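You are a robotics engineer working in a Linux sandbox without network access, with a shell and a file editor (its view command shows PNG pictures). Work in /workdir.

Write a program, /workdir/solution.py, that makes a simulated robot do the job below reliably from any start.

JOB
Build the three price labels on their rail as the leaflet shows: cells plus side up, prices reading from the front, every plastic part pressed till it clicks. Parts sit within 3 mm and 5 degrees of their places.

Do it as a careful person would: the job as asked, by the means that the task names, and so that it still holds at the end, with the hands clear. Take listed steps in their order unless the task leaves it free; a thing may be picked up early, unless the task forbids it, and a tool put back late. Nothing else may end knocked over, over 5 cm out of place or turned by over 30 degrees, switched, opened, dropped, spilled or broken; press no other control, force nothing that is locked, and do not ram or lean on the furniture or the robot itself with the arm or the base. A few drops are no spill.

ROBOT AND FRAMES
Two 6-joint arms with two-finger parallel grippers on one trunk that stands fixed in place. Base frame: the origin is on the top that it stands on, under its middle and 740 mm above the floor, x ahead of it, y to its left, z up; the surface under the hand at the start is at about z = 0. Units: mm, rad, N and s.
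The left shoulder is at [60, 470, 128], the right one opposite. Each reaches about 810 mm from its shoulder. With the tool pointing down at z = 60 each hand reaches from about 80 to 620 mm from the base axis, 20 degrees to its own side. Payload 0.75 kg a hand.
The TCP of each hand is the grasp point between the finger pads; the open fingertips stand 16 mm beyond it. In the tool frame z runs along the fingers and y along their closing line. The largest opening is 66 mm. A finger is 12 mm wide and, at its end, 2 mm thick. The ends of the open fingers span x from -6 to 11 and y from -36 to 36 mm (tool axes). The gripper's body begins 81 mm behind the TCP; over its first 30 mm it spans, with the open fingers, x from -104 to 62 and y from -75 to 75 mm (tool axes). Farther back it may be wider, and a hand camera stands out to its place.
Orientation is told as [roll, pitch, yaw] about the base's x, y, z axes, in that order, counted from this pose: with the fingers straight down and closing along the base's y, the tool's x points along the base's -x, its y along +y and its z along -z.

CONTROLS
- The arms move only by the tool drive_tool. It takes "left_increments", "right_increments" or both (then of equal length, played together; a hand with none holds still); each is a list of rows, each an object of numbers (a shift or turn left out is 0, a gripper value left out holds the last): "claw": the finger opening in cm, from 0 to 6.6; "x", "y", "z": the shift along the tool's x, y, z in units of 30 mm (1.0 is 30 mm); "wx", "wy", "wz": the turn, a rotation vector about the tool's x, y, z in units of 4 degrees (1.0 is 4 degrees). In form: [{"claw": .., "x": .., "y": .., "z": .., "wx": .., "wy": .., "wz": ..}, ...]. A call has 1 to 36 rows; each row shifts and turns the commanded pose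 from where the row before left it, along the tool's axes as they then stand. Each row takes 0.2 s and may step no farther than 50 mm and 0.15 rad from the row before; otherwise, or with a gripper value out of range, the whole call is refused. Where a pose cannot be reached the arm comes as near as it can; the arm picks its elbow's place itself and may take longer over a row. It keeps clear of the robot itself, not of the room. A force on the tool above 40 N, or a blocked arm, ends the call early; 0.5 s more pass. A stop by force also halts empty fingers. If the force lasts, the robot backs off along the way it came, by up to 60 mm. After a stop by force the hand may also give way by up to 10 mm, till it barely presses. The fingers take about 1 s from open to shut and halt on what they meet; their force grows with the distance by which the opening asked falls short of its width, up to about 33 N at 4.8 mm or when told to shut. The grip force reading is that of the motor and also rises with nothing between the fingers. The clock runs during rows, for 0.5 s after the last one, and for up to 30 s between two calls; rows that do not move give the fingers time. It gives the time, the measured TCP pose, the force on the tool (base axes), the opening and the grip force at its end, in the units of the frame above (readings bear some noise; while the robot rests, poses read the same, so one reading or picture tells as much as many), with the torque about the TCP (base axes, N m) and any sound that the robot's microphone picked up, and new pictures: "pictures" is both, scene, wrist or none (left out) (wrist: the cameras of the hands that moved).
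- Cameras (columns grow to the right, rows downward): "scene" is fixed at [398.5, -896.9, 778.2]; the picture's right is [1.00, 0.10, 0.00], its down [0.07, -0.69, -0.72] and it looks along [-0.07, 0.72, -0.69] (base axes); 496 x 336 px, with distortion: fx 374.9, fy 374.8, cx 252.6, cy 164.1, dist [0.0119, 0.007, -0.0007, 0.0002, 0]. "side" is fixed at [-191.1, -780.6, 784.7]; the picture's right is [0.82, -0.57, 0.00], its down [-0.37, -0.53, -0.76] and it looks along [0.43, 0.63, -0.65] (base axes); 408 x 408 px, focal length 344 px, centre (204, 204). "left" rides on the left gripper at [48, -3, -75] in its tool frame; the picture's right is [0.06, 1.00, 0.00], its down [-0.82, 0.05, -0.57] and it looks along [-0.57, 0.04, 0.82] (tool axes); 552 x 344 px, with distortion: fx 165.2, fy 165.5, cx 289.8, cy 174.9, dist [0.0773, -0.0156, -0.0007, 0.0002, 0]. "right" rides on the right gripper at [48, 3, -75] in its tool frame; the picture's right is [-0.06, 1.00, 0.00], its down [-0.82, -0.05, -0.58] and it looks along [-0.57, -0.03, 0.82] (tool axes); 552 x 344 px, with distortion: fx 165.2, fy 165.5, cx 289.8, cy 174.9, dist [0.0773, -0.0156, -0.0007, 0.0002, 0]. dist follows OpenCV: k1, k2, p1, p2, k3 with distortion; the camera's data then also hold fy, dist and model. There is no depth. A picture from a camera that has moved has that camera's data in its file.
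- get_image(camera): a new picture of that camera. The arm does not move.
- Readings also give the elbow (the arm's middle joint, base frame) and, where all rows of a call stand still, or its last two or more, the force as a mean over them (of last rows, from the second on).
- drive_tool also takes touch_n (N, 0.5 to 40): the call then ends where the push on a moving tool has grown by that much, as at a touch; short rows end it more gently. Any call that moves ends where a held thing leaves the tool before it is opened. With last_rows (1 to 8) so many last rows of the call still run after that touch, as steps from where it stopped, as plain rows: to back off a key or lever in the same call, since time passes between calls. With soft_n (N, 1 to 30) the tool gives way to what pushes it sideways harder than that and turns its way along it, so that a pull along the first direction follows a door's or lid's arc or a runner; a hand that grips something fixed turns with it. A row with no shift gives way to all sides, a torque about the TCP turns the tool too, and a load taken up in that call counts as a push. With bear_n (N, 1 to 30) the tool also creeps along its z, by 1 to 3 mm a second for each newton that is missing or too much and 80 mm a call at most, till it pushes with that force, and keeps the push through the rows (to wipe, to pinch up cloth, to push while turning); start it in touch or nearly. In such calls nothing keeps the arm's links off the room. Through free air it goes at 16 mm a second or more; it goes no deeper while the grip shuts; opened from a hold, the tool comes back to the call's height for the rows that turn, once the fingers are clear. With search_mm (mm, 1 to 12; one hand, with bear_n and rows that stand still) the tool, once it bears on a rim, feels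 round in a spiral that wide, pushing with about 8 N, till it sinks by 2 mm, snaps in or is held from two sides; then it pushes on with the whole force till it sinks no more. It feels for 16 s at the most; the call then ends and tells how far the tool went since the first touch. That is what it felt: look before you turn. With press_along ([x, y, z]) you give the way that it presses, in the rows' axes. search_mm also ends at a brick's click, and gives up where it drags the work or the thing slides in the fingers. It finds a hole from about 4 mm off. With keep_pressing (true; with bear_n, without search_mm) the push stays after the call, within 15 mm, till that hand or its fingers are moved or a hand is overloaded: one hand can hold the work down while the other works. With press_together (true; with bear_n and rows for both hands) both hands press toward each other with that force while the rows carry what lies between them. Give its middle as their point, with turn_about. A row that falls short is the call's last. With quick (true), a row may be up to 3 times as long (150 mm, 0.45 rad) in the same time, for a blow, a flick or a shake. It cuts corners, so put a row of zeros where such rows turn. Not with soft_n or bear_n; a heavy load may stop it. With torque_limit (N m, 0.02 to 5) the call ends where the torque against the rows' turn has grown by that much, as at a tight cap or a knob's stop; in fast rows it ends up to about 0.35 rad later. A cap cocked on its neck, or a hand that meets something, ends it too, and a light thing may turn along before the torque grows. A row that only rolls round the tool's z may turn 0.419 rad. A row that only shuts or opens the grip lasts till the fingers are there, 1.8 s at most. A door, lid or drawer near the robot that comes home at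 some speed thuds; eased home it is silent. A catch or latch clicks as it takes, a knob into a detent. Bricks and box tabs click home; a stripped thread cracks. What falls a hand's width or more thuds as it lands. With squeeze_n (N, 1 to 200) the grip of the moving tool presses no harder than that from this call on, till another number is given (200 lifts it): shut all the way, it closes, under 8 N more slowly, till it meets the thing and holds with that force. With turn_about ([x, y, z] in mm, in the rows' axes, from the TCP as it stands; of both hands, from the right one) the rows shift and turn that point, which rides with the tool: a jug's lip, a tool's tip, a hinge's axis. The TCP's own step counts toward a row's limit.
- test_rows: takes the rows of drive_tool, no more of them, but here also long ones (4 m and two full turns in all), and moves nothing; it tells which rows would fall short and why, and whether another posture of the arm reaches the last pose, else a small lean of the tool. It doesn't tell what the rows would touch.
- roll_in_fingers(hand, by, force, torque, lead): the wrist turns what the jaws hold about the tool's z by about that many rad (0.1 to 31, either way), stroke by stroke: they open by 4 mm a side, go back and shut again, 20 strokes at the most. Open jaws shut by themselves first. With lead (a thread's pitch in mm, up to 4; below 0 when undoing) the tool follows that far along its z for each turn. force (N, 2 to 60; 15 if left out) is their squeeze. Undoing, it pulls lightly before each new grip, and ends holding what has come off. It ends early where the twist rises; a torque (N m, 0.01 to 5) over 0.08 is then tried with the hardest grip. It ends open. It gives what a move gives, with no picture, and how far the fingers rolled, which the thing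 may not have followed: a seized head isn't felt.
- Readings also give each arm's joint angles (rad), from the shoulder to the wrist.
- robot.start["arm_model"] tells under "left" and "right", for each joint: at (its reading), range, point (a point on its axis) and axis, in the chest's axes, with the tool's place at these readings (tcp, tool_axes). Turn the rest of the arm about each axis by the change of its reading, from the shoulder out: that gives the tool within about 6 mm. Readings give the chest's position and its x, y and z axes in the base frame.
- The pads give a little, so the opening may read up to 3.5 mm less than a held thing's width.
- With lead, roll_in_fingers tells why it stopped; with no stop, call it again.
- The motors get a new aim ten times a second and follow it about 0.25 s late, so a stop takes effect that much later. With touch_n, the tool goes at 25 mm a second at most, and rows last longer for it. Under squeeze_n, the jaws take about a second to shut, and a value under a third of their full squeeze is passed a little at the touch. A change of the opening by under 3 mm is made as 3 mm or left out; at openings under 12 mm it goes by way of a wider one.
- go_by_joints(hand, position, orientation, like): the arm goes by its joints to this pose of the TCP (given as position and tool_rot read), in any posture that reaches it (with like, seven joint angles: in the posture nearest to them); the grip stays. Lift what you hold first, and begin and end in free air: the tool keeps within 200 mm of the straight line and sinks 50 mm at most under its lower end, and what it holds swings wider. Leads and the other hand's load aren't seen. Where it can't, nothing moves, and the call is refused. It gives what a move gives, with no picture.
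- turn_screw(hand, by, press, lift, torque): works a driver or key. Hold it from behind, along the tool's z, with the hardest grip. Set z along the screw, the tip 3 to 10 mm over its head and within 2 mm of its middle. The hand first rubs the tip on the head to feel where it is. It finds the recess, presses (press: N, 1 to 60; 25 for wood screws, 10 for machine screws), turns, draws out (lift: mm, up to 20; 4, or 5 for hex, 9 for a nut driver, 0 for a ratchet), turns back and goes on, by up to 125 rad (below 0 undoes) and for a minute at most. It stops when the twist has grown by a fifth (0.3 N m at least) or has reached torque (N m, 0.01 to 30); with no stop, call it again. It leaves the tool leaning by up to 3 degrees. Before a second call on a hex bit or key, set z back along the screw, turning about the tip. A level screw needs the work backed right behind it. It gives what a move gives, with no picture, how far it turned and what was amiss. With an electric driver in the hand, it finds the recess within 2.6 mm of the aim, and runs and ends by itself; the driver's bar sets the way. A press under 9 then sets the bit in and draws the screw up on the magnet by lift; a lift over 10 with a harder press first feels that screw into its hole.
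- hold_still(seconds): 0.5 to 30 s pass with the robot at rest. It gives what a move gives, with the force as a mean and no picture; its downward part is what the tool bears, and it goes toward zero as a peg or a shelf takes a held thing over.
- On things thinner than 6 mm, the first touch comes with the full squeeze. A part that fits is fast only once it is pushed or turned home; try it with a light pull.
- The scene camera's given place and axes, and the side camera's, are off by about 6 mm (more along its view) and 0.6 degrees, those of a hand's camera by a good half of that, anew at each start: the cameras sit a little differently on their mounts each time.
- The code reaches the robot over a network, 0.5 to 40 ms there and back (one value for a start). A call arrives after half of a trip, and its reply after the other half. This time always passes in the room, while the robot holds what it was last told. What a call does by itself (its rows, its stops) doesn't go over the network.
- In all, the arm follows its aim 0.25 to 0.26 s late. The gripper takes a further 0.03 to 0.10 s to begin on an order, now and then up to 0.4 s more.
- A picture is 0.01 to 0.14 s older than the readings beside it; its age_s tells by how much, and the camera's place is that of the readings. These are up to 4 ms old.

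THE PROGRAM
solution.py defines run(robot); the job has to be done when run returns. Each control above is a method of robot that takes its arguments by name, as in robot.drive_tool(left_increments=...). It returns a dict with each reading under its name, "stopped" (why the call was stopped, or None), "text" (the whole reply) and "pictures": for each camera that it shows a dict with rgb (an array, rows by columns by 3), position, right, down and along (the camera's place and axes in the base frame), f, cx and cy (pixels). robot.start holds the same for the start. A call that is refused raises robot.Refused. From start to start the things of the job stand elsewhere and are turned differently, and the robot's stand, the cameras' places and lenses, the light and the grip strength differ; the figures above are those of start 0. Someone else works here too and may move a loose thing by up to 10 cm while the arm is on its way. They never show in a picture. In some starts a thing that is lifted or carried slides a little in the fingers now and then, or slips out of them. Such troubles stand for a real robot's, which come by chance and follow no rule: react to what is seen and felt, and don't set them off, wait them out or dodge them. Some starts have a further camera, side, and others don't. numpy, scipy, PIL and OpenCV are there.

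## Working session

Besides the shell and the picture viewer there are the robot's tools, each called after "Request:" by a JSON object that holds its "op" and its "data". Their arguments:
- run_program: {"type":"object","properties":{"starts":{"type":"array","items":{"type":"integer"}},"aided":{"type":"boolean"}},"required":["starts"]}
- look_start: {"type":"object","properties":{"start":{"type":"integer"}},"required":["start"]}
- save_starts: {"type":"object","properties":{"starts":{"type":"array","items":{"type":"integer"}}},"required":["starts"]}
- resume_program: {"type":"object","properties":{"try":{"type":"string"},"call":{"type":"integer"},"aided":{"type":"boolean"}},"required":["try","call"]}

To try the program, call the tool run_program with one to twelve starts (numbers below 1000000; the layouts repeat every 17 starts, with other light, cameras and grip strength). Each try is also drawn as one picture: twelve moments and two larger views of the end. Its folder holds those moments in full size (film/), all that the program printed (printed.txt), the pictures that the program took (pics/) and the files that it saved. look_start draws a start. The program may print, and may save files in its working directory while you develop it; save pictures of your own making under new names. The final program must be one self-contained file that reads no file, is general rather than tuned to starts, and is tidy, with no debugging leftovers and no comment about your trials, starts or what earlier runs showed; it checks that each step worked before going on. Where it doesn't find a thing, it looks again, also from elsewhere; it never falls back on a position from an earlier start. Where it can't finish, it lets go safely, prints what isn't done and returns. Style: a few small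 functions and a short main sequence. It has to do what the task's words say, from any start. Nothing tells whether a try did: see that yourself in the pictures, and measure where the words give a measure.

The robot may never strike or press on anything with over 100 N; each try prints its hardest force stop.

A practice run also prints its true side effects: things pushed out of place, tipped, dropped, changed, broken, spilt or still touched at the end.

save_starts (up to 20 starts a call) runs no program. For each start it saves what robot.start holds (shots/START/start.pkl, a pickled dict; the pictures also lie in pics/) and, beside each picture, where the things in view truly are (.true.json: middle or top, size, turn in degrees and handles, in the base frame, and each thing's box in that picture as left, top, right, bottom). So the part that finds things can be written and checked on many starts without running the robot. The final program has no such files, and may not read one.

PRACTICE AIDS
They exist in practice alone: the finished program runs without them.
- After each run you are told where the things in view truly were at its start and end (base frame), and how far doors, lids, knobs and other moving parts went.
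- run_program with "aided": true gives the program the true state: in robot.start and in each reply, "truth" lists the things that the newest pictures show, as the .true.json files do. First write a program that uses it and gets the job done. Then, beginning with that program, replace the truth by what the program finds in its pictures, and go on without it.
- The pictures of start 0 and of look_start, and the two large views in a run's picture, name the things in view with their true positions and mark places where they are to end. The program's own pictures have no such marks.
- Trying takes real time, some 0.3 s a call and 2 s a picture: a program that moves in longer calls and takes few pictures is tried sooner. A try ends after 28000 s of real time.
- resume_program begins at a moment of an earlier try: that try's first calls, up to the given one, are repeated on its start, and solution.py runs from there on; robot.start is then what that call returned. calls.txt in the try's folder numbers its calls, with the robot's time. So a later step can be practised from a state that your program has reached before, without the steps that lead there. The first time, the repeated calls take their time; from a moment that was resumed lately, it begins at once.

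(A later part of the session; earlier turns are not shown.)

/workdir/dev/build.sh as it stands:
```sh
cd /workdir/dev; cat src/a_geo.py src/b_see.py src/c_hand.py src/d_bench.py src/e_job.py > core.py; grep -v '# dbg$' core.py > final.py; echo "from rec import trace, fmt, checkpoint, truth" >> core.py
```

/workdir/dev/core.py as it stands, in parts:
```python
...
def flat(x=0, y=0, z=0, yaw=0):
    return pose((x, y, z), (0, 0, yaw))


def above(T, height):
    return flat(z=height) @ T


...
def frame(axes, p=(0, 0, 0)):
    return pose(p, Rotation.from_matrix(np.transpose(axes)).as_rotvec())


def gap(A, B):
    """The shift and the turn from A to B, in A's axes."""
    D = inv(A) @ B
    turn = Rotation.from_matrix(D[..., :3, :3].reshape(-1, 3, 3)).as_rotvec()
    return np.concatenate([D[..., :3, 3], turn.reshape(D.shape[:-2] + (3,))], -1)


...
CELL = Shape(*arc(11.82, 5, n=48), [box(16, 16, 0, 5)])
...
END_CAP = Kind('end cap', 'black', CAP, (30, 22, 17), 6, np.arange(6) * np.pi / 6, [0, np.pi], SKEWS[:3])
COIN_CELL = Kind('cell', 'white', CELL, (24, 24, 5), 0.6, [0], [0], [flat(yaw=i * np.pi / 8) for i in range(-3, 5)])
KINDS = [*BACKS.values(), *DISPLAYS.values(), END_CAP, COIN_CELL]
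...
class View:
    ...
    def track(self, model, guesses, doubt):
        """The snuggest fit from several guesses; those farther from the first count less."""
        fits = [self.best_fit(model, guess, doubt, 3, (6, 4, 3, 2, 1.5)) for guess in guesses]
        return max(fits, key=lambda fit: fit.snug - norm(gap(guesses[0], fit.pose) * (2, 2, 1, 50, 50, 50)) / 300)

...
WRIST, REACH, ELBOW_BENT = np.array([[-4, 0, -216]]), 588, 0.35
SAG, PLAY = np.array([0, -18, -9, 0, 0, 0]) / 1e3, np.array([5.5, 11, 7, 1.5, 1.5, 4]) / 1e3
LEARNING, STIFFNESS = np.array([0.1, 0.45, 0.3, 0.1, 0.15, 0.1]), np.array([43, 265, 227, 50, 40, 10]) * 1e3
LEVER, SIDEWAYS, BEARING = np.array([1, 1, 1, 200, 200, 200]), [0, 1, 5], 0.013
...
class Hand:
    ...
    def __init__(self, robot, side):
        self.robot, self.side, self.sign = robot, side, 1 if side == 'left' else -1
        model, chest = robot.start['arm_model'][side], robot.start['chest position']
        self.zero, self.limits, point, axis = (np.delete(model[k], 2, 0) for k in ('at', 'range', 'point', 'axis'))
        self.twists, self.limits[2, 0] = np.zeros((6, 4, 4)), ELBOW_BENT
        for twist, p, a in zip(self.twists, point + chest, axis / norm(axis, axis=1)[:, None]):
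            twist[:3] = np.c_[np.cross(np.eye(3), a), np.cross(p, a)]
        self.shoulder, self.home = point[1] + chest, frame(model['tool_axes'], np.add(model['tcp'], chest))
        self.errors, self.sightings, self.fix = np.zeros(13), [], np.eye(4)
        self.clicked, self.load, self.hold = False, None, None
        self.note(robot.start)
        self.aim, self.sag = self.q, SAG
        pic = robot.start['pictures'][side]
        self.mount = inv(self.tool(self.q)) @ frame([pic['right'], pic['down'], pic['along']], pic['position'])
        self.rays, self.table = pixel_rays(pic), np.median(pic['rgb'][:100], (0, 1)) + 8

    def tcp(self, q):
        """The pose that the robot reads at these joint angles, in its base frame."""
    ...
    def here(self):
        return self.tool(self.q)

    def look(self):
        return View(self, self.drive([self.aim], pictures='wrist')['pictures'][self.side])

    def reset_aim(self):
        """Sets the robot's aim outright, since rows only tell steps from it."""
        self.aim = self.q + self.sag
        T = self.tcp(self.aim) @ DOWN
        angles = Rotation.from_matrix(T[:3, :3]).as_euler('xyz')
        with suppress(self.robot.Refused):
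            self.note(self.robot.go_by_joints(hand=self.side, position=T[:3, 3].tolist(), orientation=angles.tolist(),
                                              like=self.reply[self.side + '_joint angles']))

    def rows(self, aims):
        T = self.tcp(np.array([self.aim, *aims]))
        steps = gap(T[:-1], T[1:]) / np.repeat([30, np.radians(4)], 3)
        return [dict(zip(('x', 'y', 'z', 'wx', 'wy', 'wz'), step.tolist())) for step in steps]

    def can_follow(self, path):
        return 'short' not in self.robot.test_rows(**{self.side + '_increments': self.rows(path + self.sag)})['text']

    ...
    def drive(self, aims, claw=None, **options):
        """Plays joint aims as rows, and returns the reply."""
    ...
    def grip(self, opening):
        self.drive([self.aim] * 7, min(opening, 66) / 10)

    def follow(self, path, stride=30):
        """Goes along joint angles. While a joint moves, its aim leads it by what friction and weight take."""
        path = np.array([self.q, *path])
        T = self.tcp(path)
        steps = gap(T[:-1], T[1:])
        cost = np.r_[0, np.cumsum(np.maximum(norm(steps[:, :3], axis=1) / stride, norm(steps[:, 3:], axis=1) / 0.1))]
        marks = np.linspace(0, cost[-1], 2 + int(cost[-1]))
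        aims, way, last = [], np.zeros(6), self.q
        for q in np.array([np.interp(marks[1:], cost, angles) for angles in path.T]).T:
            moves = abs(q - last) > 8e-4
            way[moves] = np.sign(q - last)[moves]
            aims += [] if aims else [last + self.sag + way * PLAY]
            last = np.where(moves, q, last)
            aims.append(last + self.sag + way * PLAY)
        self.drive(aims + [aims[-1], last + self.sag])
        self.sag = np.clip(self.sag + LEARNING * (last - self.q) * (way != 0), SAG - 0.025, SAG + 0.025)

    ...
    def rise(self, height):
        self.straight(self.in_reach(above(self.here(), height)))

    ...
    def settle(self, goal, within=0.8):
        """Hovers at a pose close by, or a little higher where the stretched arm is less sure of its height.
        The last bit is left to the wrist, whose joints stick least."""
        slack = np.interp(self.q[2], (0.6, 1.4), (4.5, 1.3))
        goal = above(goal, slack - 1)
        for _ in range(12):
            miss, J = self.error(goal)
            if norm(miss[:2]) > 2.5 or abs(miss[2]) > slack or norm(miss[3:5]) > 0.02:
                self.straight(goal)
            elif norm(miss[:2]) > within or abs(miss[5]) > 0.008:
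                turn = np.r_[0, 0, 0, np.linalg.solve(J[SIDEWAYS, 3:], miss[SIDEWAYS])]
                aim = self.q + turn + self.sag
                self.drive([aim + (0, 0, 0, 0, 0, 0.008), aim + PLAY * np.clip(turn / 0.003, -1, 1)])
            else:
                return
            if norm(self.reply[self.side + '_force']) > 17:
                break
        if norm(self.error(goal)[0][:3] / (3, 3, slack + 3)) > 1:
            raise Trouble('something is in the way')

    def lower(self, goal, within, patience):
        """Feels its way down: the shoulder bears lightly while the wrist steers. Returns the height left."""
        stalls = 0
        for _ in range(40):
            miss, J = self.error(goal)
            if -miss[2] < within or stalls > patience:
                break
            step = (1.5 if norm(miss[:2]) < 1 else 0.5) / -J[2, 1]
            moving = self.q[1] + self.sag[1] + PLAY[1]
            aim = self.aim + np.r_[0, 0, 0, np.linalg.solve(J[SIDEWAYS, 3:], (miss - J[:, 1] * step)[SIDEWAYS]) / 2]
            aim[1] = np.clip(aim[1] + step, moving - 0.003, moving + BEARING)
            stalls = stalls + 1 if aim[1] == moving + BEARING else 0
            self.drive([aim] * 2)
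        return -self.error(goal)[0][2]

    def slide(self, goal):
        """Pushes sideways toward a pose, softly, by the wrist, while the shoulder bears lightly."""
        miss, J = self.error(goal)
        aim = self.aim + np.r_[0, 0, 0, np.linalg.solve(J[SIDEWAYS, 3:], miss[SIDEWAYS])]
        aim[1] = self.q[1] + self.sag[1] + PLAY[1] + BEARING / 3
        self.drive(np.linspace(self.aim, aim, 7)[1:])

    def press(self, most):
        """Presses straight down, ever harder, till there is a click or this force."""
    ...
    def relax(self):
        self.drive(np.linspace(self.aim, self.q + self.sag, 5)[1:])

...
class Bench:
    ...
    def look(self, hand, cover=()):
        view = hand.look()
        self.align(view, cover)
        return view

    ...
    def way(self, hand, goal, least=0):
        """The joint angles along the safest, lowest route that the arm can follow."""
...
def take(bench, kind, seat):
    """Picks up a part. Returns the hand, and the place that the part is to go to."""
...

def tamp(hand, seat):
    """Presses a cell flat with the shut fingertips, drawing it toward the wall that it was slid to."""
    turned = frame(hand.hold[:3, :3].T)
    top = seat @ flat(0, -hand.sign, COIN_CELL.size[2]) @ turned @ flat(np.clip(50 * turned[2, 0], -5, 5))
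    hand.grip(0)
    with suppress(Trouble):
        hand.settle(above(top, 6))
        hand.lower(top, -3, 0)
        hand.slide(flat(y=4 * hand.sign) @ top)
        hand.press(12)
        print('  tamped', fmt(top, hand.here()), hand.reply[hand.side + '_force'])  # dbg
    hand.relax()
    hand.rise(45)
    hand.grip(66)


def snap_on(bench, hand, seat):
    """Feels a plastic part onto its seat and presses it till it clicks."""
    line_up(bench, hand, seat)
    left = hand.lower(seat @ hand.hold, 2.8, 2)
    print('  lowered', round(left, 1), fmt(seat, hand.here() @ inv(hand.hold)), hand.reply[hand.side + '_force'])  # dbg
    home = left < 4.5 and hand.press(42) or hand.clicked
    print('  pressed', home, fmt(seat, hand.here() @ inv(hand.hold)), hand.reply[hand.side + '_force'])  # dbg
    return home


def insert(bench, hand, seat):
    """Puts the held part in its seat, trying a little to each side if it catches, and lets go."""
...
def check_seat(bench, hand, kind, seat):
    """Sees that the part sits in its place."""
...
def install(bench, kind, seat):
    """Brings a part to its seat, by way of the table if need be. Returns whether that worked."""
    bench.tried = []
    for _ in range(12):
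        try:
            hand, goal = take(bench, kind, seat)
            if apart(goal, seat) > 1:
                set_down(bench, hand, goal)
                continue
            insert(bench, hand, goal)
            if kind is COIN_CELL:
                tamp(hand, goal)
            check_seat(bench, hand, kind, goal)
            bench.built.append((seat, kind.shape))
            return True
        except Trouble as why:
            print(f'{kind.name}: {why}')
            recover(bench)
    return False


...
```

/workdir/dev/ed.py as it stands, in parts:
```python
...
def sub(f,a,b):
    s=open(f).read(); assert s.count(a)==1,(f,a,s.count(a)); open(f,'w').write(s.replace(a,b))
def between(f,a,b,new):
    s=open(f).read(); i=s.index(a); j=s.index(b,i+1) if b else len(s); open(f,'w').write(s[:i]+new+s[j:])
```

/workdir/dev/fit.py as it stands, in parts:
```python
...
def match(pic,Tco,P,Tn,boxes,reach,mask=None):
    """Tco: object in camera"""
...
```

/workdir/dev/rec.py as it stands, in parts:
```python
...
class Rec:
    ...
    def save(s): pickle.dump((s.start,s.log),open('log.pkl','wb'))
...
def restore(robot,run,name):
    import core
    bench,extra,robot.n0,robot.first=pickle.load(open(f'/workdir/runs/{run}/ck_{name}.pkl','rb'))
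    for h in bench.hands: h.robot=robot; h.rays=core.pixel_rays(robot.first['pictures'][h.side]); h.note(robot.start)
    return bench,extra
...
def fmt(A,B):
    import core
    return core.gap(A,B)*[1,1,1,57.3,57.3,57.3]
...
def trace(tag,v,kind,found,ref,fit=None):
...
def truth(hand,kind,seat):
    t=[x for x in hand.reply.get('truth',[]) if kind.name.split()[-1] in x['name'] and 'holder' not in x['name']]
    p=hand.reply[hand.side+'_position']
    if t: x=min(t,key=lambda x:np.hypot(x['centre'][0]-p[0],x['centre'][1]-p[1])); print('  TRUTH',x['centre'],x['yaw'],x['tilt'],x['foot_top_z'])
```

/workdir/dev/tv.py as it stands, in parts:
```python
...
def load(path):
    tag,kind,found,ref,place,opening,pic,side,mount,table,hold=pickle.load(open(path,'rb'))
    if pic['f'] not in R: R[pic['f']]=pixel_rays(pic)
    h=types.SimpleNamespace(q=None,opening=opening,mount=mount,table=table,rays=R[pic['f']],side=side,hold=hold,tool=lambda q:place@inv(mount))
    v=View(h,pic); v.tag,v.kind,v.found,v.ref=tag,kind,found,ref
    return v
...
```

```bash
cd /workdir/dev && cat ed.py stub.py rec.py cl.py mm.py jl.py w4.py; ls ../runs | tail -20
```

```text
A,B,C,D,E=['/workdir/dev/src/%s.py'%n for n in 'a_geo b_see c_hand d_bench e_job'.split()]
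def sub(f,a,b):
    s=open(f).read(); assert s.count(a)==1,(f,a,s.count(a)); open(f,'w').write(s.replace(a,b))
def between(f,a,b,new):
    s=open(f).read(); i=s.index(a); j=s.index(b,i+1) if b else len(s); open(f,'w').write(s[:i]+new+s[j:])
import sys,contextlib,traceback,time
sys.path.insert(0,'/workdir/dev')
import core
from rec import *
def go(robot,resume=None,step=0):
    R=Rec(robot); R.step=step; R.bench=None; t=time.process_time()
    if resume: R.bench=restore(R,*resume)[0]; R.start=R.first
    with open('out.txt','w',buffering=1) as f, contextlib.redirect_stdout(f):
        try: core.run(R); res='end'
        except Exception: traceback.print_exc(file=f); res='CRASH '+traceback.format_exc()[-200:]
        finally: R.save()
    print(res,'cpu %.0f'%(time.process_time()-t),[l.strip()[:70] for l in open('out.txt') if l[0].isalpha() and ': ' in l and 'SURVEY' not in l][:8])
"""dev only: records the calls"""
import pickle, numpy as np, re, time
np.set_printoptions(precision=2,suppress=True,linewidth=200)
class Rec:
    def __init__(s,robot): s.robot=robot; s.start=robot.start; s.Refused=robot.Refused; s.log=[]; s.n0=0; s.first=robot.start
    def __getattr__(s,name):
        f=getattr(s.robot,name)
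        def g(**kw):
            r=f(**kw); s.log.append((name,kw,r))
            extra=[l for l in r.get('text','').split('\n') if not re.match(r'(left|right)(_| joints)|chest|time_s',l)]
            if extra and name!='test_rows': print('   #%d'%(s.n0+len(s.log)),name,' | '.join(extra)[:400])
            return r
        return g
    def save(s): pickle.dump((s.start,s.log),open('log.pkl','wb'))
import copy,os
def checkpoint(robot,bench,name,**extra):
    hs=[(h.robot,h.rays) for h in bench.hands]
    for h in bench.hands: h.robot=h.rays=None
    n=getattr(robot,'n0',0)+len(robot.log)
    pickle.dump((bench,extra,n,getattr(robot,'first',robot.start)),open(f'ck_{name}.pkl','wb')); print('CHECKPOINT',name,n)
    for h,(a,b) in zip(bench.hands,hs): h.robot,h.rays=a,b
def restore(robot,run,name):
    import core
    bench,extra,robot.n0,robot.first=pickle.load(open(f'/workdir/runs/{run}/ck_{name}.pkl','rb'))
    for h in bench.hands: h.robot=robot; h.rays=core.pixel_rays(robot.first['pictures'][h.side]); h.note(robot.start)
    return bench,extra
def show(name,v,items,solids=(),scale=2):
    import off,cv2
    cv2.imwrite(name+'.png',off.draw(v,items,scale,solids))
def fmt(A,B):
    import core
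    return core.gap(A,B)*[1,1,1,57.3,57.3,57.3]
NT=[0]
def trace(tag,v,kind,found,ref,fit=None):
    import core,off,cv2
    h=v.hand; n=h.robot.n0+len(h.robot.log); r=getattr(v,'railfit',None)
    rs=' rail %s %.2f/%d'%(fmt(np.eye(4),r.pose),r.share,r.count) if getattr(v,'aligned',0) else ' norail'+(' %.2f/%d'%(r.share,r.count) if r else '')
    near=sorted(found,key=lambda T:core.apart(T,ref))[:1]
    print('  #%d'%n,tag,h.side[0],len(found),*[fmt(ref,T) for T in near],'%.2f/%d'%(fit.share,fit.count) if fit else '','w%.1f'%h.opening,rs)
    items=[(T,kind.shape,(0,255,0)) for T in found]+([(np.eye(4),getattr(v,'work',core.RAIL),(0,0,255))] if getattr(v,'aligned',0) else [])
    cv2.imwrite('t%04d_%s.jpg'%(n,tag),off.draw(v,items,2,[(T,kind.shape) for T in found]))
    pickle.dump((tag,kind.name,found,ref,v.place,v.opening,v.pic,h.side,h.mount,h.table,h.hold),open('t%04d.pkl'%n,'wb'))
def truth(hand,kind,seat):
    t=[x for x in hand.reply.get('truth',[]) if kind.name.split()[-1] in x['name'] and 'holder' not in x['name']]
    p=hand.reply[hand.side+'_position']
    if t: x=min(t,key=lambda x:np.hypot(x['centre'][0]-p[0],x['centre'][1]-p[1])); print('  TRUTH',x['centre'],x['yaw'],x['tilt'],x['foot_top_z'])
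"""cl.py run a b side [name]: call log"""
import pickle,numpy as np,sys
np.set_printoptions(precision=1,suppress=True,linewidth=200)
r,a,b,side=sys.argv[1].replace('_','_start'),int(sys.argv[2]),int(sys.argv[3]),sys.argv[4]; name=sys.argv[5] if len(sys.argv)>5 else None
s,log=pickle.load(open('/workdir/runs/%s/log.pkl'%r,'rb'))
for i in range(a-1,b):
    n,kw,r=log[i]
    if n=='test_rows': continue
    rows=kw.get(side+'_increments',[])
    d=np.sum([[x[k] for k in 'xyz'] for x in rows],0)*30 if rows else 0
    c=[x for x in r.get('truth',[]) if name and name in x['name']]
    p=np.array(r[side+'_position'])
    c=min(c,key=lambda x:np.hypot(*(np.array(x['centre'][:2])-p[:2]))) if c else None
    print(i+1,n[:2],len(rows),np.round(d,1),p,r[side+'_force'],r[side+'_grip_width'],(c['centre'],c['yaw'],c['tilt'],c['foot_top_z']) if c else '',r.get('stopped') or '',r.get('heard') or '')
"""mm.py run:n run:n ... -> v/a.png (3 per row)"""
import sys,glob,cv2,numpy as np
ims=[]
for a in sys.argv[1:]:
    r,n=a.split(':'); r=r.replace('_','_start') if 'start' not in r else r
    im=cv2.resize(cv2.imread(glob.glob('/workdir/runs/%s/t%04d_*.jpg'%(r,int(n)))[0])[:620,130:1030],None,fx=.6,fy=.6,interpolation=cv2.INTER_AREA); cv2.putText(im,a,(5,20),0,.6,(0,255,255),2); ims.append(im)
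k=min(3,len(ims))
while len(ims)%k: ims.append(ims[0]*0)
cv2.imwrite('/workdir/v/a.png',np.vstack([np.hstack(ims[i:i+k]) for i in range(0,len(ims),k)]))
"""joint-level log: jl.py run a b side [offset]"""
import pickle,sys,numpy as np
sys.path.insert(0,'/workdir/dev')
from core import *
import off
def series(run,s,first=None):
    st,log=pickle.load(open(f'/workdir/runs/{run}/log.pkl','rb'))
    if 'arm_model' not in st or s not in st.get('pictures',{}): st=pickle.load(open(f'/workdir/runs/{first}/log.pkl','rb'))[0]
    h=Hand(off.Fake(st),s); h.errors[:]=0; cmd=None; out=[]
    for i,(n,kw,r) in enumerate(log,1):
        if n=='test_rows': continue
        h.note(r)
        if n=='go_by_joints' and kw['hand']==s:
            cmd=pose(kw['position'],Rotation.from_euler('xyz',kw['orientation']).as_rotvec())@inv(DOWN); aim=h.q
        elif cmd is not None and s+'_increments' in kw:
            for w in kw[s+'_increments']: cmd=cmd@pose([w[k]*30 for k in 'xyz'],[w['w'+k]*np.radians(4) for k in 'xyz'])
        else: continue
        aim=h.solve(cmd@TIPS,h.q.copy())[0]
        for _ in range(3):
            T,J=h.jacobian(aim,h.tcp); aim=aim+np.linalg.solve(J,gap(T,cmd))
        out.append((i,len(kw.get(s+'_increments',[])),aim,h.q.copy(),np.array(r[s+'_position']),np.array(r[s+'_force']),np.array(r[s+'_joint angles'])))
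    return out
if __name__=='__main__':
    run,a,b,s=sys.argv[1],int(sys.argv[2]),int(sys.argv[3]),sys.argv[4]; o=int(sys.argv[5]) if len(sys.argv)>5 else 0
    S=[x for x in series(run,s,'021_start0') if a<=x[0]+o<=b]; q0=S[0][3]
    np.set_printoptions(precision=1,suppress=True,linewidth=200,floatmode='fixed',sign=' ')
    for i,n,aim,q,p,f,_ in S: print(i+o,n,'aim',((aim-q0)*1e3)[[0,1,2,4]],'q',((q-q0)*1e3)[[0,1,2,4]],p,f)
import sys,pickle,numpy as np
from jl import *
np.set_printoptions(precision=1,suppress=True,linewidth=200,floatmode='fixed',sign=' ')
X=[]
for st_ in sys.argv[1:]:
  st,log=pickle.load(open(f'/workdir/runs/{st_}/log.pkl','rb'))
  for s in ('left','right'):
    h=Hand(off.Fake(st),s); h.errors[:]=0; cmd=None
    def ik(cmd):
        aim=h.q.copy()
        for _ in range(4):
            T,J=h.jacobian(aim,h.tcp); aim=aim+np.linalg.solve(J,gap(T,cmd))
        return aim
    for i,(n,kw,r) in enumerate(log,1):
        if n=='test_rows': continue
        q0=h.q; h.note(r)
        if n=='go_by_joints' and kw['hand']==s:
            cmd=pose(kw['position'],Rotation.from_euler('xyz',kw['orientation']).as_rotvec())@inv(DOWN)
        elif cmd is not None and s+'_increments' in kw:
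            for w in kw[s+'_increments']: prev=cmd; cmd=cmd@pose([w[k]*30 for k in 'xyz'],[w['w'+k]*np.radians(4) for k in 'xyz'])
            rows=kw[s+'_increments']
            if len(rows)>=4 and all(abs(rows[-2][k])<1e-9 for k in 'xyz') and any(abs(rows[-1][k])>1e-3 for k in 'xyz'):
                a,b=ik(prev),ik(cmd); way=np.round((a-b)/PLAY)
                if abs(way).max()>1 or abs(a-h.q).max()>.1: continue
                T,J=h.jacobian(h.q,h.tcp); J=np.kron(np.eye(2),T[:3,:3])@J
                X.append((way,a-h.q,h.q,h.q-q0,J,len(rows),norm(h.tcp(h.q)[:2,3]-h.shoulder[:2]),b-h.q,norm(h.arm(h.tool(h.q)))))
pickle.dump(X,open('/workdir/v/fr.pkl','wb'))
032_start33
033_start24
033_start25
033_start27
033_start29
033_start31
033_start32
033_start33
033_start34
033_start35
033_start36
034_start34
035_start41
035_start42
035_start44
035_start46
035_start49
035_start52
035_start53
035_start54
```

```bash
cd /workdir && grep -E "plan|down|lowered|pressed|tamped|TRUTH|seat|: |CHECK" runs/035_start53/out.txt | sed -n 18,110p | cut -c1-170
```

```text
  #261 seat r 1 [-0.1  -0.03 -0.2   0.11  0.2  -0.02] 0.92/257 w66.1  rail [-0.06  0.16 -0.16 -0.18  0.01  0.21] 0.92/549
  TRUTH [280.0, -160.0, 24.0] -90.0 0 [15.0, 34.0]
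CHECKPOINT s2 261
  plan orange back right [0. 0.] [0. 0.] seat 5.7
  down 0 [-0.75 -0.39 -0.4   0.26  0.39  0.05] [-1.0, -3.3, 1.3]
  lowered 2.1 [-0.22 -0.63  2.09 -0.82  0.72  0.11] [-0.8, -0.1, 1.1]
   #314 drive_tool heard: snap
  pressed True [-0.21 -0.34  0.2  -0.8   0.71  0.02] [-0.3, -0.4, 18.8]
  #318 seat r 1 [ 0.08  0.05 -0.19 -0.24 -0.2   0.11] 0.94/247 w66.1  rail [-0.03 -0.02 -0.18 -0.09  0.13  0.  ] 0.89/838
  TRUTH [280.0, -260.0, 24.0] 90.0 0 [15.0, 34.0]
CHECKPOINT s3 318
  plan cell right [0. 0.] [ 0.   -0.39] seat 1.6
  down 2 [-0.16 -0.67  0.41  0.3   0.47 -0.08] [0.5, -0.9, 1.9]
  lowered 2.3 [ 0.38  1.45  4.28  9.35  0.5  -0.17] [-0.6, -2.2, 8.8]
  pressed [ 0.13 -4.56  4.18  7.5   0.55  0.11] [-1.2, -1.1, 16.0]
  lowered 1.2 [-0.64  2.21  3.17  7.65 -0.17 -0.15] [-4.5, -3.6, 8.8]
  pressed [-2.93 -0.6   2.99  6.2  -0.19  0.58] [-0.6, 1.4, 13.6]
  lowered 1.3 [-0.24  1.52  3.28  9.05  0.41 -0.06] [-2.6, -4.5, 8.8]
  pressed [-3.31 -1.15  2.9   7.64  0.52  0.04] [-1.3, 1.8, 13.2]
  lowered 2.6 [ 0.13  1.69  4.61  8.18  0.59 -0.25] [-1.9, -4.6, 7.1]
cell: it does not go in
  plan cell right [ 0.   -0.15] [ 0.   -0.39] seat 1.4
  down 0 [ 0.07 -0.42 -0.22  0.13  0.64 -0.  ] [-1.3, -0.2, 1.5]
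  lowered 1.5 [ 0.1   2.48  3.48  8.49  0.15 -0.09] [1.3, 4.5, 7.9]
  pressed [ 0.12  2.16  3.33  7.35 -0.6   0.79] [2.7, 7.6, 12.6]
  pressed [ 0.17  2.14  3.5   6.23 -1.05  0.67] [3.2, 8.4, 13.2]
  pressed [ 0.22  2.03  3.67  5.12 -1.46  0.59] [3.8, 9.1, 12.3]
  lowered 1.6 [ 0.21  2.5   3.61  8.91  0.25 -0.03] [2.7, 6.2, 6.4]
  pressed [ 0.01  2.29  3.36  7.78 -0.39  0.76] [3.4, 8.2, 11.4]
  pressed [ 0.12  2.31  3.54  6.86 -0.98  0.54] [3.6, 9.6, 11.9]
  pressed [-2.9   0.3   3.75  5.29 -1.02  0.34] [0.7, 5.1, 14.2]
  lowered 1.4 [-0.69  1.3   3.34  8.69  0.65  0.03] [-4.6, -7.9, 8.4]
  pressed [-2.53 -0.84  3.27  7.39  0.48  0.24] [1.6, 4.7, 13.6]
  lowered 3.0 [ 0.33  2.58  5.01  9.13  0.02 -0.26] [-1.5, -0.3, 9.9]
cell: it does not go in
  plan cell right [ 0.   -0.15] [0. 0.] seat 1.8
  down 0 [-0.69  0.36  0.13 -0.2   0.14 -0.02] [0.4, -0.4, 1.6]
  lowered 1.6 [-0.5   1.86  3.56  8.98  0.07 -0.23] [-2.0, -4.6, 7.8]
  pressed [-0.   -1.34  1.1   7.11 -0.26  0.48] [0.6, 4.6, 11.3]
  tamped [ 1.19 -0.21 -0.04 -0.28  1.01 -0.11] [-0.6, 0.7, 15.1]
  #848 seat r 1 [-0.24 -0.26  0.22  0.29 -0.02 -0.  ] 1.00/48 w65.5  rail [ 0.06  0.09 -0.25 -0.14  0.14  0.12] 0.92/363
  TRUTH [280.0, -43.0, 31.0] -78.0 0 [28.0, 33.0]
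CHECKPOINT s4 848
  plan cell right [0. 0.] [ 0.   -0.79] seat 0.9
  down 1 [ 1.15 -0.17  0.95  0.6   0.87  0.24] [-0.1, -2.3, 0.2]
  lowered 1.1 [-0.22  2.82  3.12  8.72  0.23  0.02] [-3.2, 0.5, 8.4]
  pressed [-1.76  2.22  3.12  7.64 -0.13  0.33] [-0.1, 3.2, 12.4]
  pressed [-3.38  2.14  2.29  6.35 -0.69  0.88] [1.1, 4.8, 11.6]
  pressed [-4.19  1.64  2.43  5.01 -1.76  0.76] [-0.4, 5.0, 11.6]
  lowered 2.7 [-0.19  1.48  4.69  9.35  0.44  0.03] [-3.4, -3.0, 8.0]
  lowered 1.2 [ 0.37  2.99  3.23  9.44  0.32 -0.04] [-0.2, -4.1, 8.4]
  pressed [-1.51 -1.28  4.21  7.64  0.3   0.31] [-1.8, 1.1, 15.7]
  lowered 2.7 [ 0.18  1.88  4.67  9.31  0.64 -0.15] [-0.5, -0.8, 9.3]
cell: it does not go in
  plan cell right [ 0.   -0.15] [ 0.   -0.39] seat 2.7
  down 0 [ 0.49  0.96  0.7  -0.21  0.6   0.24] [-2.9, -4.5, 1.7]
  lowered 0.8 [ 0.56  1.94  2.82  8.53  0.21 -0.05] [-1.5, -2.4, 7.4]
  pressed [ 0.76  1.41  2.79  7.39 -0.41  0.68] [4.0, 9.8, 10.5]
  pressed [ 0.88  1.29  2.77  6.25 -0.77  0.74] [4.0, 10.4, 9.7]
  pressed [ 1.12  0.97  3.84  5.17 -1.22  0.42] [4.1, 9.1, 8.7]
  lowered 1.1 [0.47 2.17 3.06 8.7  0.07 0.09] [-2.0, -2.6, 8.3]
  pressed [ 0.69  1.38  2.86  7.73 -0.49  0.31] [1.5, 5.0, 11.3]
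  pressed [ 0.68  1.18  3.06  6.7  -0.97  0.56] [3.3, 6.4, 10.0]
  pressed [ 0.39 -2.52  4.01  4.9  -1.18  0.11] [-0.4, 1.9, 14.6]
  lowered 1.1 [0.5  1.29 3.13 9.15 0.63 0.11] [-2.5, -6.6, 9.8]
  pressed [0.64 0.61 2.94 8.17 0.41 0.02] [3.1, 4.7, 13.1]
  pressed [ 0.65  0.59  3.17  7.43 -0.02  0.18] [2.5, 5.1, 12.4]
  pressed [ 0.95  0.22  3.49  6.53 -0.38  0.46] [2.8, 7.0, 12.4]
  tamped [ 1.98 -1.04 -2.06  0.04  0.98 -0.03] [0.1, -1.0, 14.5]
  #1243 seat r 1 [ 0.25  0.06  0.39  0.37 -0.17 -0.  ] 1.00/48 w66.1  rail [-0.08  0.2   0.37 -0.21  0.01  0.08] 0.93/641
  TRUTH [280.0, -76.0, 31.0] 60.0 3 [28.0, 34.0]
CHECKPOINT s5 1243
  plan cell right [0. 0.] [0. 0.] seat 0.3
  down 2 [-0.19 -0.18 -0.31 -0.14  0.46 -0.09] [0.7, 0.2, 1.6]
  lowered 0.7 [-1.19  2.06  2.69  9.24  0.77  0.38] [-0.4, -0.8, 1.9]
  pressed [ 0.02 -0.74  0.23  7.93  0.22  0.14] [0.3, 3.5, 12.6]
  tamped [ 0.38 -0.02 -0.19  0.11  0.97 -0.08] [-0.6, -0.1, 18.1]
  #1334 seat r 1 [ 0.07 -0.15  0.05  0.11  0.03  0.  ] 1.00/48 w66.1  rail [-0.07  0.01 -0.35 -0.07 -0.11 -0.04] 0.90/859
  TRUTH [280.0, -143.0, 31.0] -53.0 0 [28.0, 33.0]
CHECKPOINT s6 1334
  plan cell right [0. 0.] [0. 0.] seat 0.4
  down 0 [ 1.24  0.6   0.02 -0.75  1.3  -0.05] [-0.6, -0.5, 1.4]
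  lowered 0.3 [-0.09  0.36  2.32  8.66  0.81  0.05] [-1.5, -2.1, 0.3]
  pressed [ 0.01 -0.88  0.54  7.42  0.69  0.27] [0.2, 3.1, 14.3]
  tamped [ 0.37  0.19 -0.61 -0.23  0.99 -0.22] [-1.5, 0.0, 17.4]
  #1405 seat r 1 [-0.13 -0.19  0.03  0.05  0.02  0.  ] 1.00/48 w66.1  rail [-0.29 -0.22 -0.02 -0.21  0.07 -0.03] 0.90/1028
  TRUTH [280.0, -176.0, 31.0] -30.0 0 [28.0, 33.0]
CHECKPOINT s7 1405
  plan cell right [0. 0.] [ 0.   -0.79] seat 0.8
  down 0 [ 1.06 -0.16  0.63  0.26  1.34  0.02] [-0.5, -1.2, 0.7]
  lowered 0.9 [-0.91  2.43  2.92  9.99  0.49 -0.11] [-3.3, 1.0, 5.3]
  pressed [-1.01  2.24  3.11  8.8   0.12  0.15] [-0.4, 5.4, 15.1]
  pressed [-1.34  2.19  3.4   7.43 -0.22  0.35] [1.3, 6.8, 14.7]
```

```bash
cd /workdir && cat dev/tv.py | head -30; cat > dev/w5.py <<'E'
import sys,glob,re
sys.path.insert(0,'/workdir/dev')
from tv import *
import core
from core import *
np.set_printoptions(precision=1,suppress=True,linewidth=200,floatmode='fixed',sign=' ')
for run in sys.argv[1:]:
    L=open(f'/workdir/runs/{run}/out.txt').read().split('\n')
    for i,l in enumerate(L):
        m=re.match(r'\s+#(\d+) seat',l)
        if not m: continue
        n=int(m.group(1)); v,kind,found,ref,*_=load(f'/workdir/runs/{run}/t{n:04d}.pkl')
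        if kind.name!='cell': continue
        f=v.track(CELL,[ref],(2.5,2.5,0.8,0.15,0.15,0.01))
        g=gap(ref,f.pose)*[1,1,1,57.3,57.3,57.3]
        print(run,n,g[:5],'%.2f'%f.share,L[i+1].strip())
E
python dev/w5.py 035_start53 035_start46 035_start41 035_start42 035_start44 035_start49 035_start54
```

```text
"""dev: views from trace pickles"""
import pickle,types,numpy as np,sys
sys.path.insert(0,'/workdir/dev')
import core
from core import *
np.set_printoptions(precision=2,suppress=True,linewidth=200)
R={}
def load(path):
    tag,kind,found,ref,place,opening,pic,side,mount,table,hold=pickle.load(open(path,'rb'))
    if pic['f'] not in R: R[pic['f']]=pixel_rays(pic)
    h=types.SimpleNamespace(q=None,opening=opening,mount=mount,table=table,rays=R[pic['f']],side=side,hold=hold,tool=lambda q:place@inv(mount))
    v=View(h,pic); v.tag,v.kind,v.found,v.ref=tag,kind,found,ref
    return v
def parfit(make,p0,names,obs,sig,iters=4,reach=2):
    """obs: (view, T, solids, doubt). Fits shape parameters and a small pose change per observation."""
    p=np.array(p0,float); Ts=[o[1] for o in obs]
    for it in range(iters):
        m=make(*p); ms=[make(*(p+d)) for d in np.eye(len(p))*1e-3]
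        n=len(p)+6*len(obs); H=np.zeros((n,n)); g=np.zeros(n); res=[]
        for k,(v,T0,solids,doubt) in enumerate(obs):
            T=Ts[k]; at=v.project(T,m.points); al=v.project(T,m.points+m.tangents*.1)-at
            use=v.in_sight(T,m.points,[(T,m),*solids])&(norm(al,axis=1)>.015)
            if use.sum()<10: continue
            nr=al[use,::-1]*(-1,1)/norm(al[use],axis=1)[:,None]; off,st=v.edges(at[use],nr,reach); P=m.points[use]
            base=(at[use]*nr).sum(1); J=np.zeros((use.sum(),n))
            for i,mm in enumerate(ms): J[:,i]=((v.project(T,mm.points[use])*nr).sum(1)-base)/1e-3
            sl=np.array([((v.project(T,P+d)*nr).sum(1)-base)/.01 for d in np.eye(3)*.01]).T
            s=slice(len(p)+6*k,len(p)+6*k+6); J[:,s]=np.c_[sl,np.cross(P,sl)]
            w=np.minimum(st/20,1)/(1+(off/.4)**2); H+=J.T@(J*w[:,None]); g+=J.T@(w*off); res+=list(off[st>8])
            H[s,s]+=np.diag(1/np.square(doubt)); g[s]-=gap(T0,T)/np.square(doubt)Traceback (most recent call last):
  File "/workdir/dev/w5.py", line 12, in <module>
    n=int(m.group(1)); v,kind,found,ref,*_=load(f'/workdir/runs/{run}/t{n:04d}.pkl')
                       ^^^^^^^^^^^^^^^^^^^
TypeError: cannot unpack non-iterable View object
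```

```bash
cd /workdir && sed -i "s/v,kind,found,ref,\*_=load(\(.*\))$/v=load(\1); ref=v.ref/; s/kind.name!='cell'/v.kind!='cell'/" dev/w5.py && python dev/w5.py 035_start53 035_start46 035_start41 035_start42 035_start44 035_start49 035_start54
```

```text
035_start53 848 [-0.2 -0.1  0.1  1.8 -0.2] 1.00 TRUTH [280.0, -43.0, 31.0] -78.0 0 [28.0, 33.0]
035_start53 1243 [ 0.4  0.4  0.2  4.6 -2.2] 1.00 TRUTH [280.0, -76.0, 31.0] 60.0 3 [28.0, 34.0]
035_start53 1334 [ 0.0 -0.1  0.0  1.2  0.8] 1.00 TRUTH [280.0, -143.0, 31.0] -53.0 0 [28.0, 33.0]
035_start53 1405 [-0.2 -0.2  0.0  0.4  0.3] 1.00 TRUTH [280.0, -176.0, 31.0] -30.0 0 [28.0, 33.0]
035_start53 1526 [-1.9  1.9  0.1  3.1  0.3] 1.00 TRUTH [278.0, -242.0, 33.0] -29.0 9 [27.0, 38.0]
035_start53 1613 [-0.6 -2.9  0.3  5.2  0.5] 1.00 TRUTH [279.0, -280.0, 34.0] -4.0 7 [30.0, 39.0]
035_start53 1615 [-0.4 -2.9  0.2  3.4 -0.6] 1.00 TRUTH [279.0, -280.0, 34.0] -4.0 7 [30.0, 39.0]
035_start53 1719 [-5.1 -2.7 -0.0 -0.4 -0.8] 1.00 TRUTH [275.0, -280.0, 34.0] 3.0 11 [28.0, 40.0]
035_start53 1721 [-5.1 -2.8 -0.1 -1.5 -0.3] 1.00 TRUTH [275.0, -280.0, 34.0] 3.0 11 [28.0, 40.0]
035_start53 1859 [ 0.7 -2.3  0.0 -1.6 -0.8] 1.00 TRUTH [281.0, -279.0, 34.0] 6.0 10 [29.0, 39.0]
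035_start46 416 [-0.1  0.2  0.1 -1.8  0.1] 1.00 TRUTH [230.0, 7.0, 31.0] -101.0 0 [28.0, 33.0]
035_start46 498 [ 0.1 -0.0  0.1  0.3  0.7] 1.00 TRUTH [230.0, -26.0, 31.0] -77.0 0 [28.0, 33.0]
035_start46 976 [ 0.3 -0.2  0.1  1.8 -0.2] 1.00 TRUTH [230.0, -94.0, 31.0] 37.0 0 [28.0, 33.0]
035_start46 1069 [-1.9 -1.4 -0.0 -1.0  2.2] 1.00 TRUTH [228.0, -128.0, 32.0] -45.0 9 [28.0, 37.0]
035_start46 1144 [ 0.4 -0.0  0.1  0.6  0.3] 1.00 TRUTH [230.0, -193.0, 31.0] -28.0 0 [28.0, 33.0]
035_start46 1250 [ 0.4 -0.0  0.0  0.3  0.6] 1.00 TRUTH [230.0, -226.0, 31.0] -79.0 0 [28.0, 33.0]
035_start41 408 [ 0.1  0.1  0.1 -1.7 -0.1] 1.00 TRUTH [330.0, 6.0, 31.0] -83.0 0 [28.0, 33.0]
035_start41 519 [-0.1 -0.2  0.1  2.0  0.4] 1.00 TRUTH [330.0, -27.0, 31.0] -57.0 0 [28.0, 33.0]
035_start41 604 [ 0.2 -0.3  0.1  2.4 -0.3] 1.00 TRUTH [330.0, -94.0, 31.0] -57.0 0 [28.0, 33.0]
035_start41 676 [ 0.0 -0.1  0.0  0.8  0.2] 1.00 TRUTH [330.0, -127.0, 31.0] -33.0 0 [28.0, 33.0]
035_start41 755 [-0.1 -0.3  0.0  1.0 -0.3] 1.00 TRUTH [330.0, -194.0, 31.0] -32.0 0 [28.0, 33.0]
035_start41 826 [ 0.3 -0.2  0.0  1.4  0.3] 1.00 TRUTH [330.0, -227.0, 31.0] -8.0 0 [28.0, 33.0]
035_start42 499 [ 0.1 -0.1  0.2  3.0 -0.0] 1.00 TRUTH [330.0, -44.0, 31.0] -87.0 0 [28.0, 33.0]
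035_start42 588 [ 0.2 -0.1  0.2  1.6 -0.2] 1.00 TRUTH [330.0, -77.0, 31.0] -62.0 0 [28.0, 33.0]
035_start42 664 [ 0.1 -0.4  0.1  1.7  0.4] 1.00 TRUTH [330.0, -144.0, 31.0] -62.0 0 [28.0, 33.0]
035_start42 738 [ 0.3 -0.0  0.0  0.8  0.7] 1.00 TRUTH [330.0, -176.0, 31.0] -37.0 0 [28.0, 33.0]
035_start42 817 [ 0.1 -0.1  0.1  1.6 -0.1] 1.00 TRUTH [330.0, -243.0, 31.0] -37.0 0 [28.0, 33.0]
035_start42 891 [ 0.2 -0.2 -0.0  1.8 -0.2] 1.00 TRUTH [330.0, -276.0, 31.0] -12.0 0 [28.0, 33.0]
035_start44 363 [ 0.2  0.0  0.1 -0.2  0.2] 1.00 TRUTH [330.0, 106.0, 31.0] -74.0 0 [28.0, 33.0]
035_start44 455 [-0.3  0.5  0.0 -1.0  0.5] 1.00 TRUTH [330.0, 74.0, 31.0] -56.0 0 [28.0, 33.0]
035_start44 543 [ 0.1 -0.4  0.0  1.1 -0.8] 1.00 TRUTH [330.0, 6.0, 31.0] -47.0 0 [28.0, 33.0]
035_start44 629 [-0.0 -0.3  0.0  1.2  0.4] 1.00 TRUTH [330.0, -27.0, 31.0] -22.0 0 [28.0, 33.0]
035_start44 705 [ 0.0 -0.1  0.0  0.4 -0.0] 1.00 TRUTH [330.0, -93.0, 31.0] -22.0 0 [28.0, 33.0]
035_start44 785 [ 0.0 -0.3  0.1  1.2  0.0] 1.00 TRUTH [330.0, -127.0, 31.0] 10.0 0 [28.0, 33.0]
035_start49 489 [ 0.3  0.5  0.0 -1.0  0.7] 1.00 TRUTH [330.0, 57.0, 31.0] -97.0 0 [28.0, 33.0]
035_start49 572 [-0.2  0.2  0.1 -2.0  0.1] 1.00 TRUTH [330.0, 24.0, 31.0] -70.0 0 [28.0, 33.0]
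035_start49 658 [ 0.1 -0.4  0.0  1.1  1.0] 1.00 TRUTH [330.0, -44.0, 31.0] -70.0 0 [28.0, 33.0]
035_start49 740 [ 0.2  0.0  0.0  0.3 -0.4] 1.00 TRUTH [330.0, -76.0, 31.0] -44.0 0 [28.0, 33.0]
035_start49 815 [ 0.2 -0.1  0.1  1.4  0.6] 1.00 TRUTH [330.0, -143.0, 31.0] -45.0 0 [28.0, 33.0]
035_start49 897 [ 0.4 -0.2  0.1  1.1  0.6] 1.00 TRUTH [330.0, -176.0, 31.0] -17.0 0 [28.0, 33.0]
035_start54 390 [ 0.1  0.3  0.1 -1.2  0.6] 1.00 TRUTH [280.0, 57.0, 31.0] -90.0 0 [28.0, 33.0]
035_start54 476 [-0.1  0.2  0.1 -1.2  1.6] 1.00 TRUTH [280.0, 24.0, 31.0] -56.0 0 [28.0, 33.0]
035_start54 572 [ 0.1 -0.0  0.1  2.0  0.4] 1.00 TRUTH [280.0, -43.0, 31.0] -65.0 0 [28.0, 33.0]
035_start54 670 [ 0.1 -0.1  0.0  0.8  0.6] 1.00 TRUTH [280.0, -76.0, 31.0] -39.0 0 [28.0, 33.0]
035_start54 741 [ 0.2 -0.4  0.1  0.8 -0.5] 1.00 TRUTH [280.0, -144.0, 31.0] -39.0 0 [28.0, 33.0]
035_start54 811 [ 0.1 -0.1  0.0  0.8 -0.1] 1.00 TRUTH [280.0, -176.0, 31.0] -15.0 0 [28.0, 33.0]
```

```bash
cd /workdir/dev && cp -r src src_035 && cat > /tmp/e.py <<'E'
import sys; sys.path.insert(0,'/workdir/dev')
from ed import *
sub(C,"""SAG, PLAY = np.array([0, -18, -9, 0, 0, 0]) / 1e3, np.array([5.5, 11, 7, 1.5, 1.5, 4]) / 1e3
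LEARNING, STIFFNESS = np.array([0.1, 0.45, 0.3, 0.1, 0.15, 0.1]),""","""SAG = np.array([(0, 3.2, -9.4, 0, 0, 0), (0, -0.0477, 0, 0, 0, 0)]) / 1e3
PLAY = np.array([(5.2, 2.5, 8, 1.5, 1.7, 4), (0, 0.021, 0, 0, 0, 0)]) / 1e3
LEARNING, STIFFNESS = np.array([0.1, 0.25, 0.2, 0.1, 0.15, 0.1]),""")
sub(C,"self.aim, self.sag = self.q, SAG","self.aim, self.bias = self.q, np.zeros(6)")
sub(C,'''    def reset_aim(self):
        """Sets the robot's aim outright, since rows only tell steps from it."""
        self.aim = self.q + self.sag
''','''    def lead(self, q, way=0):
        """The aim that keeps the joints at these angles, or moves them on, each its way.
        It is off by what weight and friction take, and these grow as the arm reaches out."""
        reach = norm(self.tcp(q)[..., :2, 3] - self.shoulder[:2], axis=-1, keepdims=True)
        return q + self.bias + SAG[0] + way * PLAY[0] + reach * (SAG[1] + way * PLAY[1])

    def reset_aim(self):
        """Sets the robot's aim outright, since rows only tell steps from it."""
        self.aim = self.lead(self.q)
''')
sub(C,"self.rows(path + self.sag)","self.rows(self.lead(path))")
sub(C,'''"""Goes along joint angles. While a joint moves, its aim leads it by what friction and weight take."""''','''"""Goes along joint angles, and learns from where it comes to rest."""''')
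sub(C,"[last + self.sag + way * PLAY]","[self.lead(last, way)]")
sub(C,"aims.append(last + self.sag + way * PLAY)","aims.append(self.lead(last, way))")
sub(C,"[aims[-1], last + self.sag])","[aims[-1], self.lead(last)])")
sub(C,"self.sag = np.clip(self.sag + LEARNING * (last - self.q) * (way != 0), SAG - 0.025, SAG + 0.025)","self.bias = np.clip(self.bias + LEARNING * (last - self.q) * (way != 0), -0.015, 0.015)")
sub(C,"""                aim = self.q + turn + self.sag
                self.drive([aim + (0, 0, 0, 0, 0, 0.008), aim + PLAY * np.clip(turn / 0.003, -1, 1)])""",
"""                q = self.q + turn
                self.drive([self.lead(q, np.r_[0, 0, 0, 0, 0, 2]), self.lead(q, np.clip(turn / 0.003, -1, 1))])""")
sub(C,"moving = self.q[1] + self.sag[1] + PLAY[1]","moving = self.lead(self.q, 1)[1]")
sub(C,"aim[1] = self.q[1] + self.sag[1] + PLAY[1] + BEARING / 3\n        self.drive(np.linspace(self.aim, aim, 7)[1:])",
"""eased, bearing = (np.r_[aim[0], self.lead(self.q, way)[1], aim[2:]] for way in (-0.5, 1))
        self.drive([*np.linspace(self.aim, aim, 4)[1:], *np.linspace(aim, eased, 7)[1:], eased, bearing])""")
sub(C,'"""Pushes sideways toward a pose, softly, by the wrist, while the shoulder bears lightly."""','"""Pushes sideways toward a pose, softly, by the wrist, and eases the shoulder so that the work can slip."""')
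sub(C,"np.linspace(self.aim, self.q + self.sag, 5)","np.linspace(self.aim, self.lead(self.q), 5)")
sub(A,"(24, 24, 5), 0.6,","(24, 24, 5), 1.1,")
between(E,"def tamp(","def snap_on(",'''def tamp(bench, hand, seat):
    """Presses a cell flat with the shut fingertips. One that lies on the well's wall is first drawn off it."""
    turned, pressed = frame(hand.hold[:3, :3].T), False
    hand.grip(0)
    for _ in range(7):
        view = bench.look(hand, [(seat, CELL)])
        fit = view.track(CELL, [seat], (2.5, 2.5, 0.8, 0.1, 0.1, 0.01))
        trace('tamp', view, COIN_CELL, [fit.pose], seat, fit); truth(hand, COIN_CELL, seat)  # dbg
        off = gap(seat, fit.pose)[:2]
        if pressed and norm(off) < 0.9 or fit.share < 0.6:
            break
        top = seat @ flat(*off, COIN_CELL.size[2]) @ turned @ flat(np.clip(50 * turned[2, 0], -5, 5))
        with suppress(Trouble):
            hand.settle(above(top, 6 + min(norm(off), 3)))
            hand.lower(top, -3, 0)
            print('  touched', fmt(top, hand.here()), hand.reply[hand.side + '_force'])  # dbg
            if norm(off) > 0.9:
                hand.slide(flat(*-off * (1 + 4 / norm(off))) @ top)
                print('  drawn', fmt(top, hand.here()), hand.reply[hand.side + '_force'])  # dbg
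            hand.press(12)
            print('  tamped', fmt(top, hand.here()), hand.reply[hand.side + '_force'])  # dbg
            pressed = norm(off) <= 0.9
        hand.relax()
        hand.rise(40)
    hand.grip(66)


''')
sub(E,"tamp(hand, goal)","tamp(bench, hand, goal)")
E
python /tmp/e.py && grep -n "sag\|PLAY" src/*.py && sh build.sh
cat > ../solution.py <<'E'
import sys; sys.path.insert(0,'/workdir/dev')
import pickle, numpy as np
import core
from core import *
from rec import *
def run(robot):
    R=Rec(robot); bench=restore(R,'035_start53','s7')[0]
    hand=bench.active=bench.hands[1]; hand.bias=np.zeros(6); hand.reset_aim()
    tag,kind,found,ref,place,opening,pic,side,mount,table,hold=pickle.load(open('/workdir/runs/035_start53/t1526.pkl','rb'))
    hand.hold=hold
    tamp(bench,hand,ref)
    check_seat(bench,hand,COIN_CELL,ref)
    R.save()
E
```

```text
src/a_geo.py:121:DISPLAY = shape([box(49.4, 89.7, 0, 10.5)], outline(box(34.1, 72, 11, 11, 0.3)) + [line((9, -34, 11), (9, 34, 11))])
src/a_geo.py:127:DISPLAYS = {c: Kind(c + ' display', c, DISPLAY, (50, 90, 11), 3, [0, np.pi], [0], SKEWS) for c in SLOTS}
src/a_geo.py:130:KINDS = [*BACKS.values(), *DISPLAYS.values(), END_CAP, COIN_CELL]
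src/c_hand.py:9:PLAY = np.array([(5.2, 2.5, 8, 1.5, 1.7, 4), (0, 0.021, 0, 0, 0, 0)]) / 1e3
src/c_hand.py:126:        return q + self.bias + SAG[0] + way * PLAY[0] + reach * (SAG[1] + way * PLAY[1])
src/e_job.py:238:            + [(DISPLAYS[colour], above(T, BACK_SEAT)) for colour, T in backs.items()]
```

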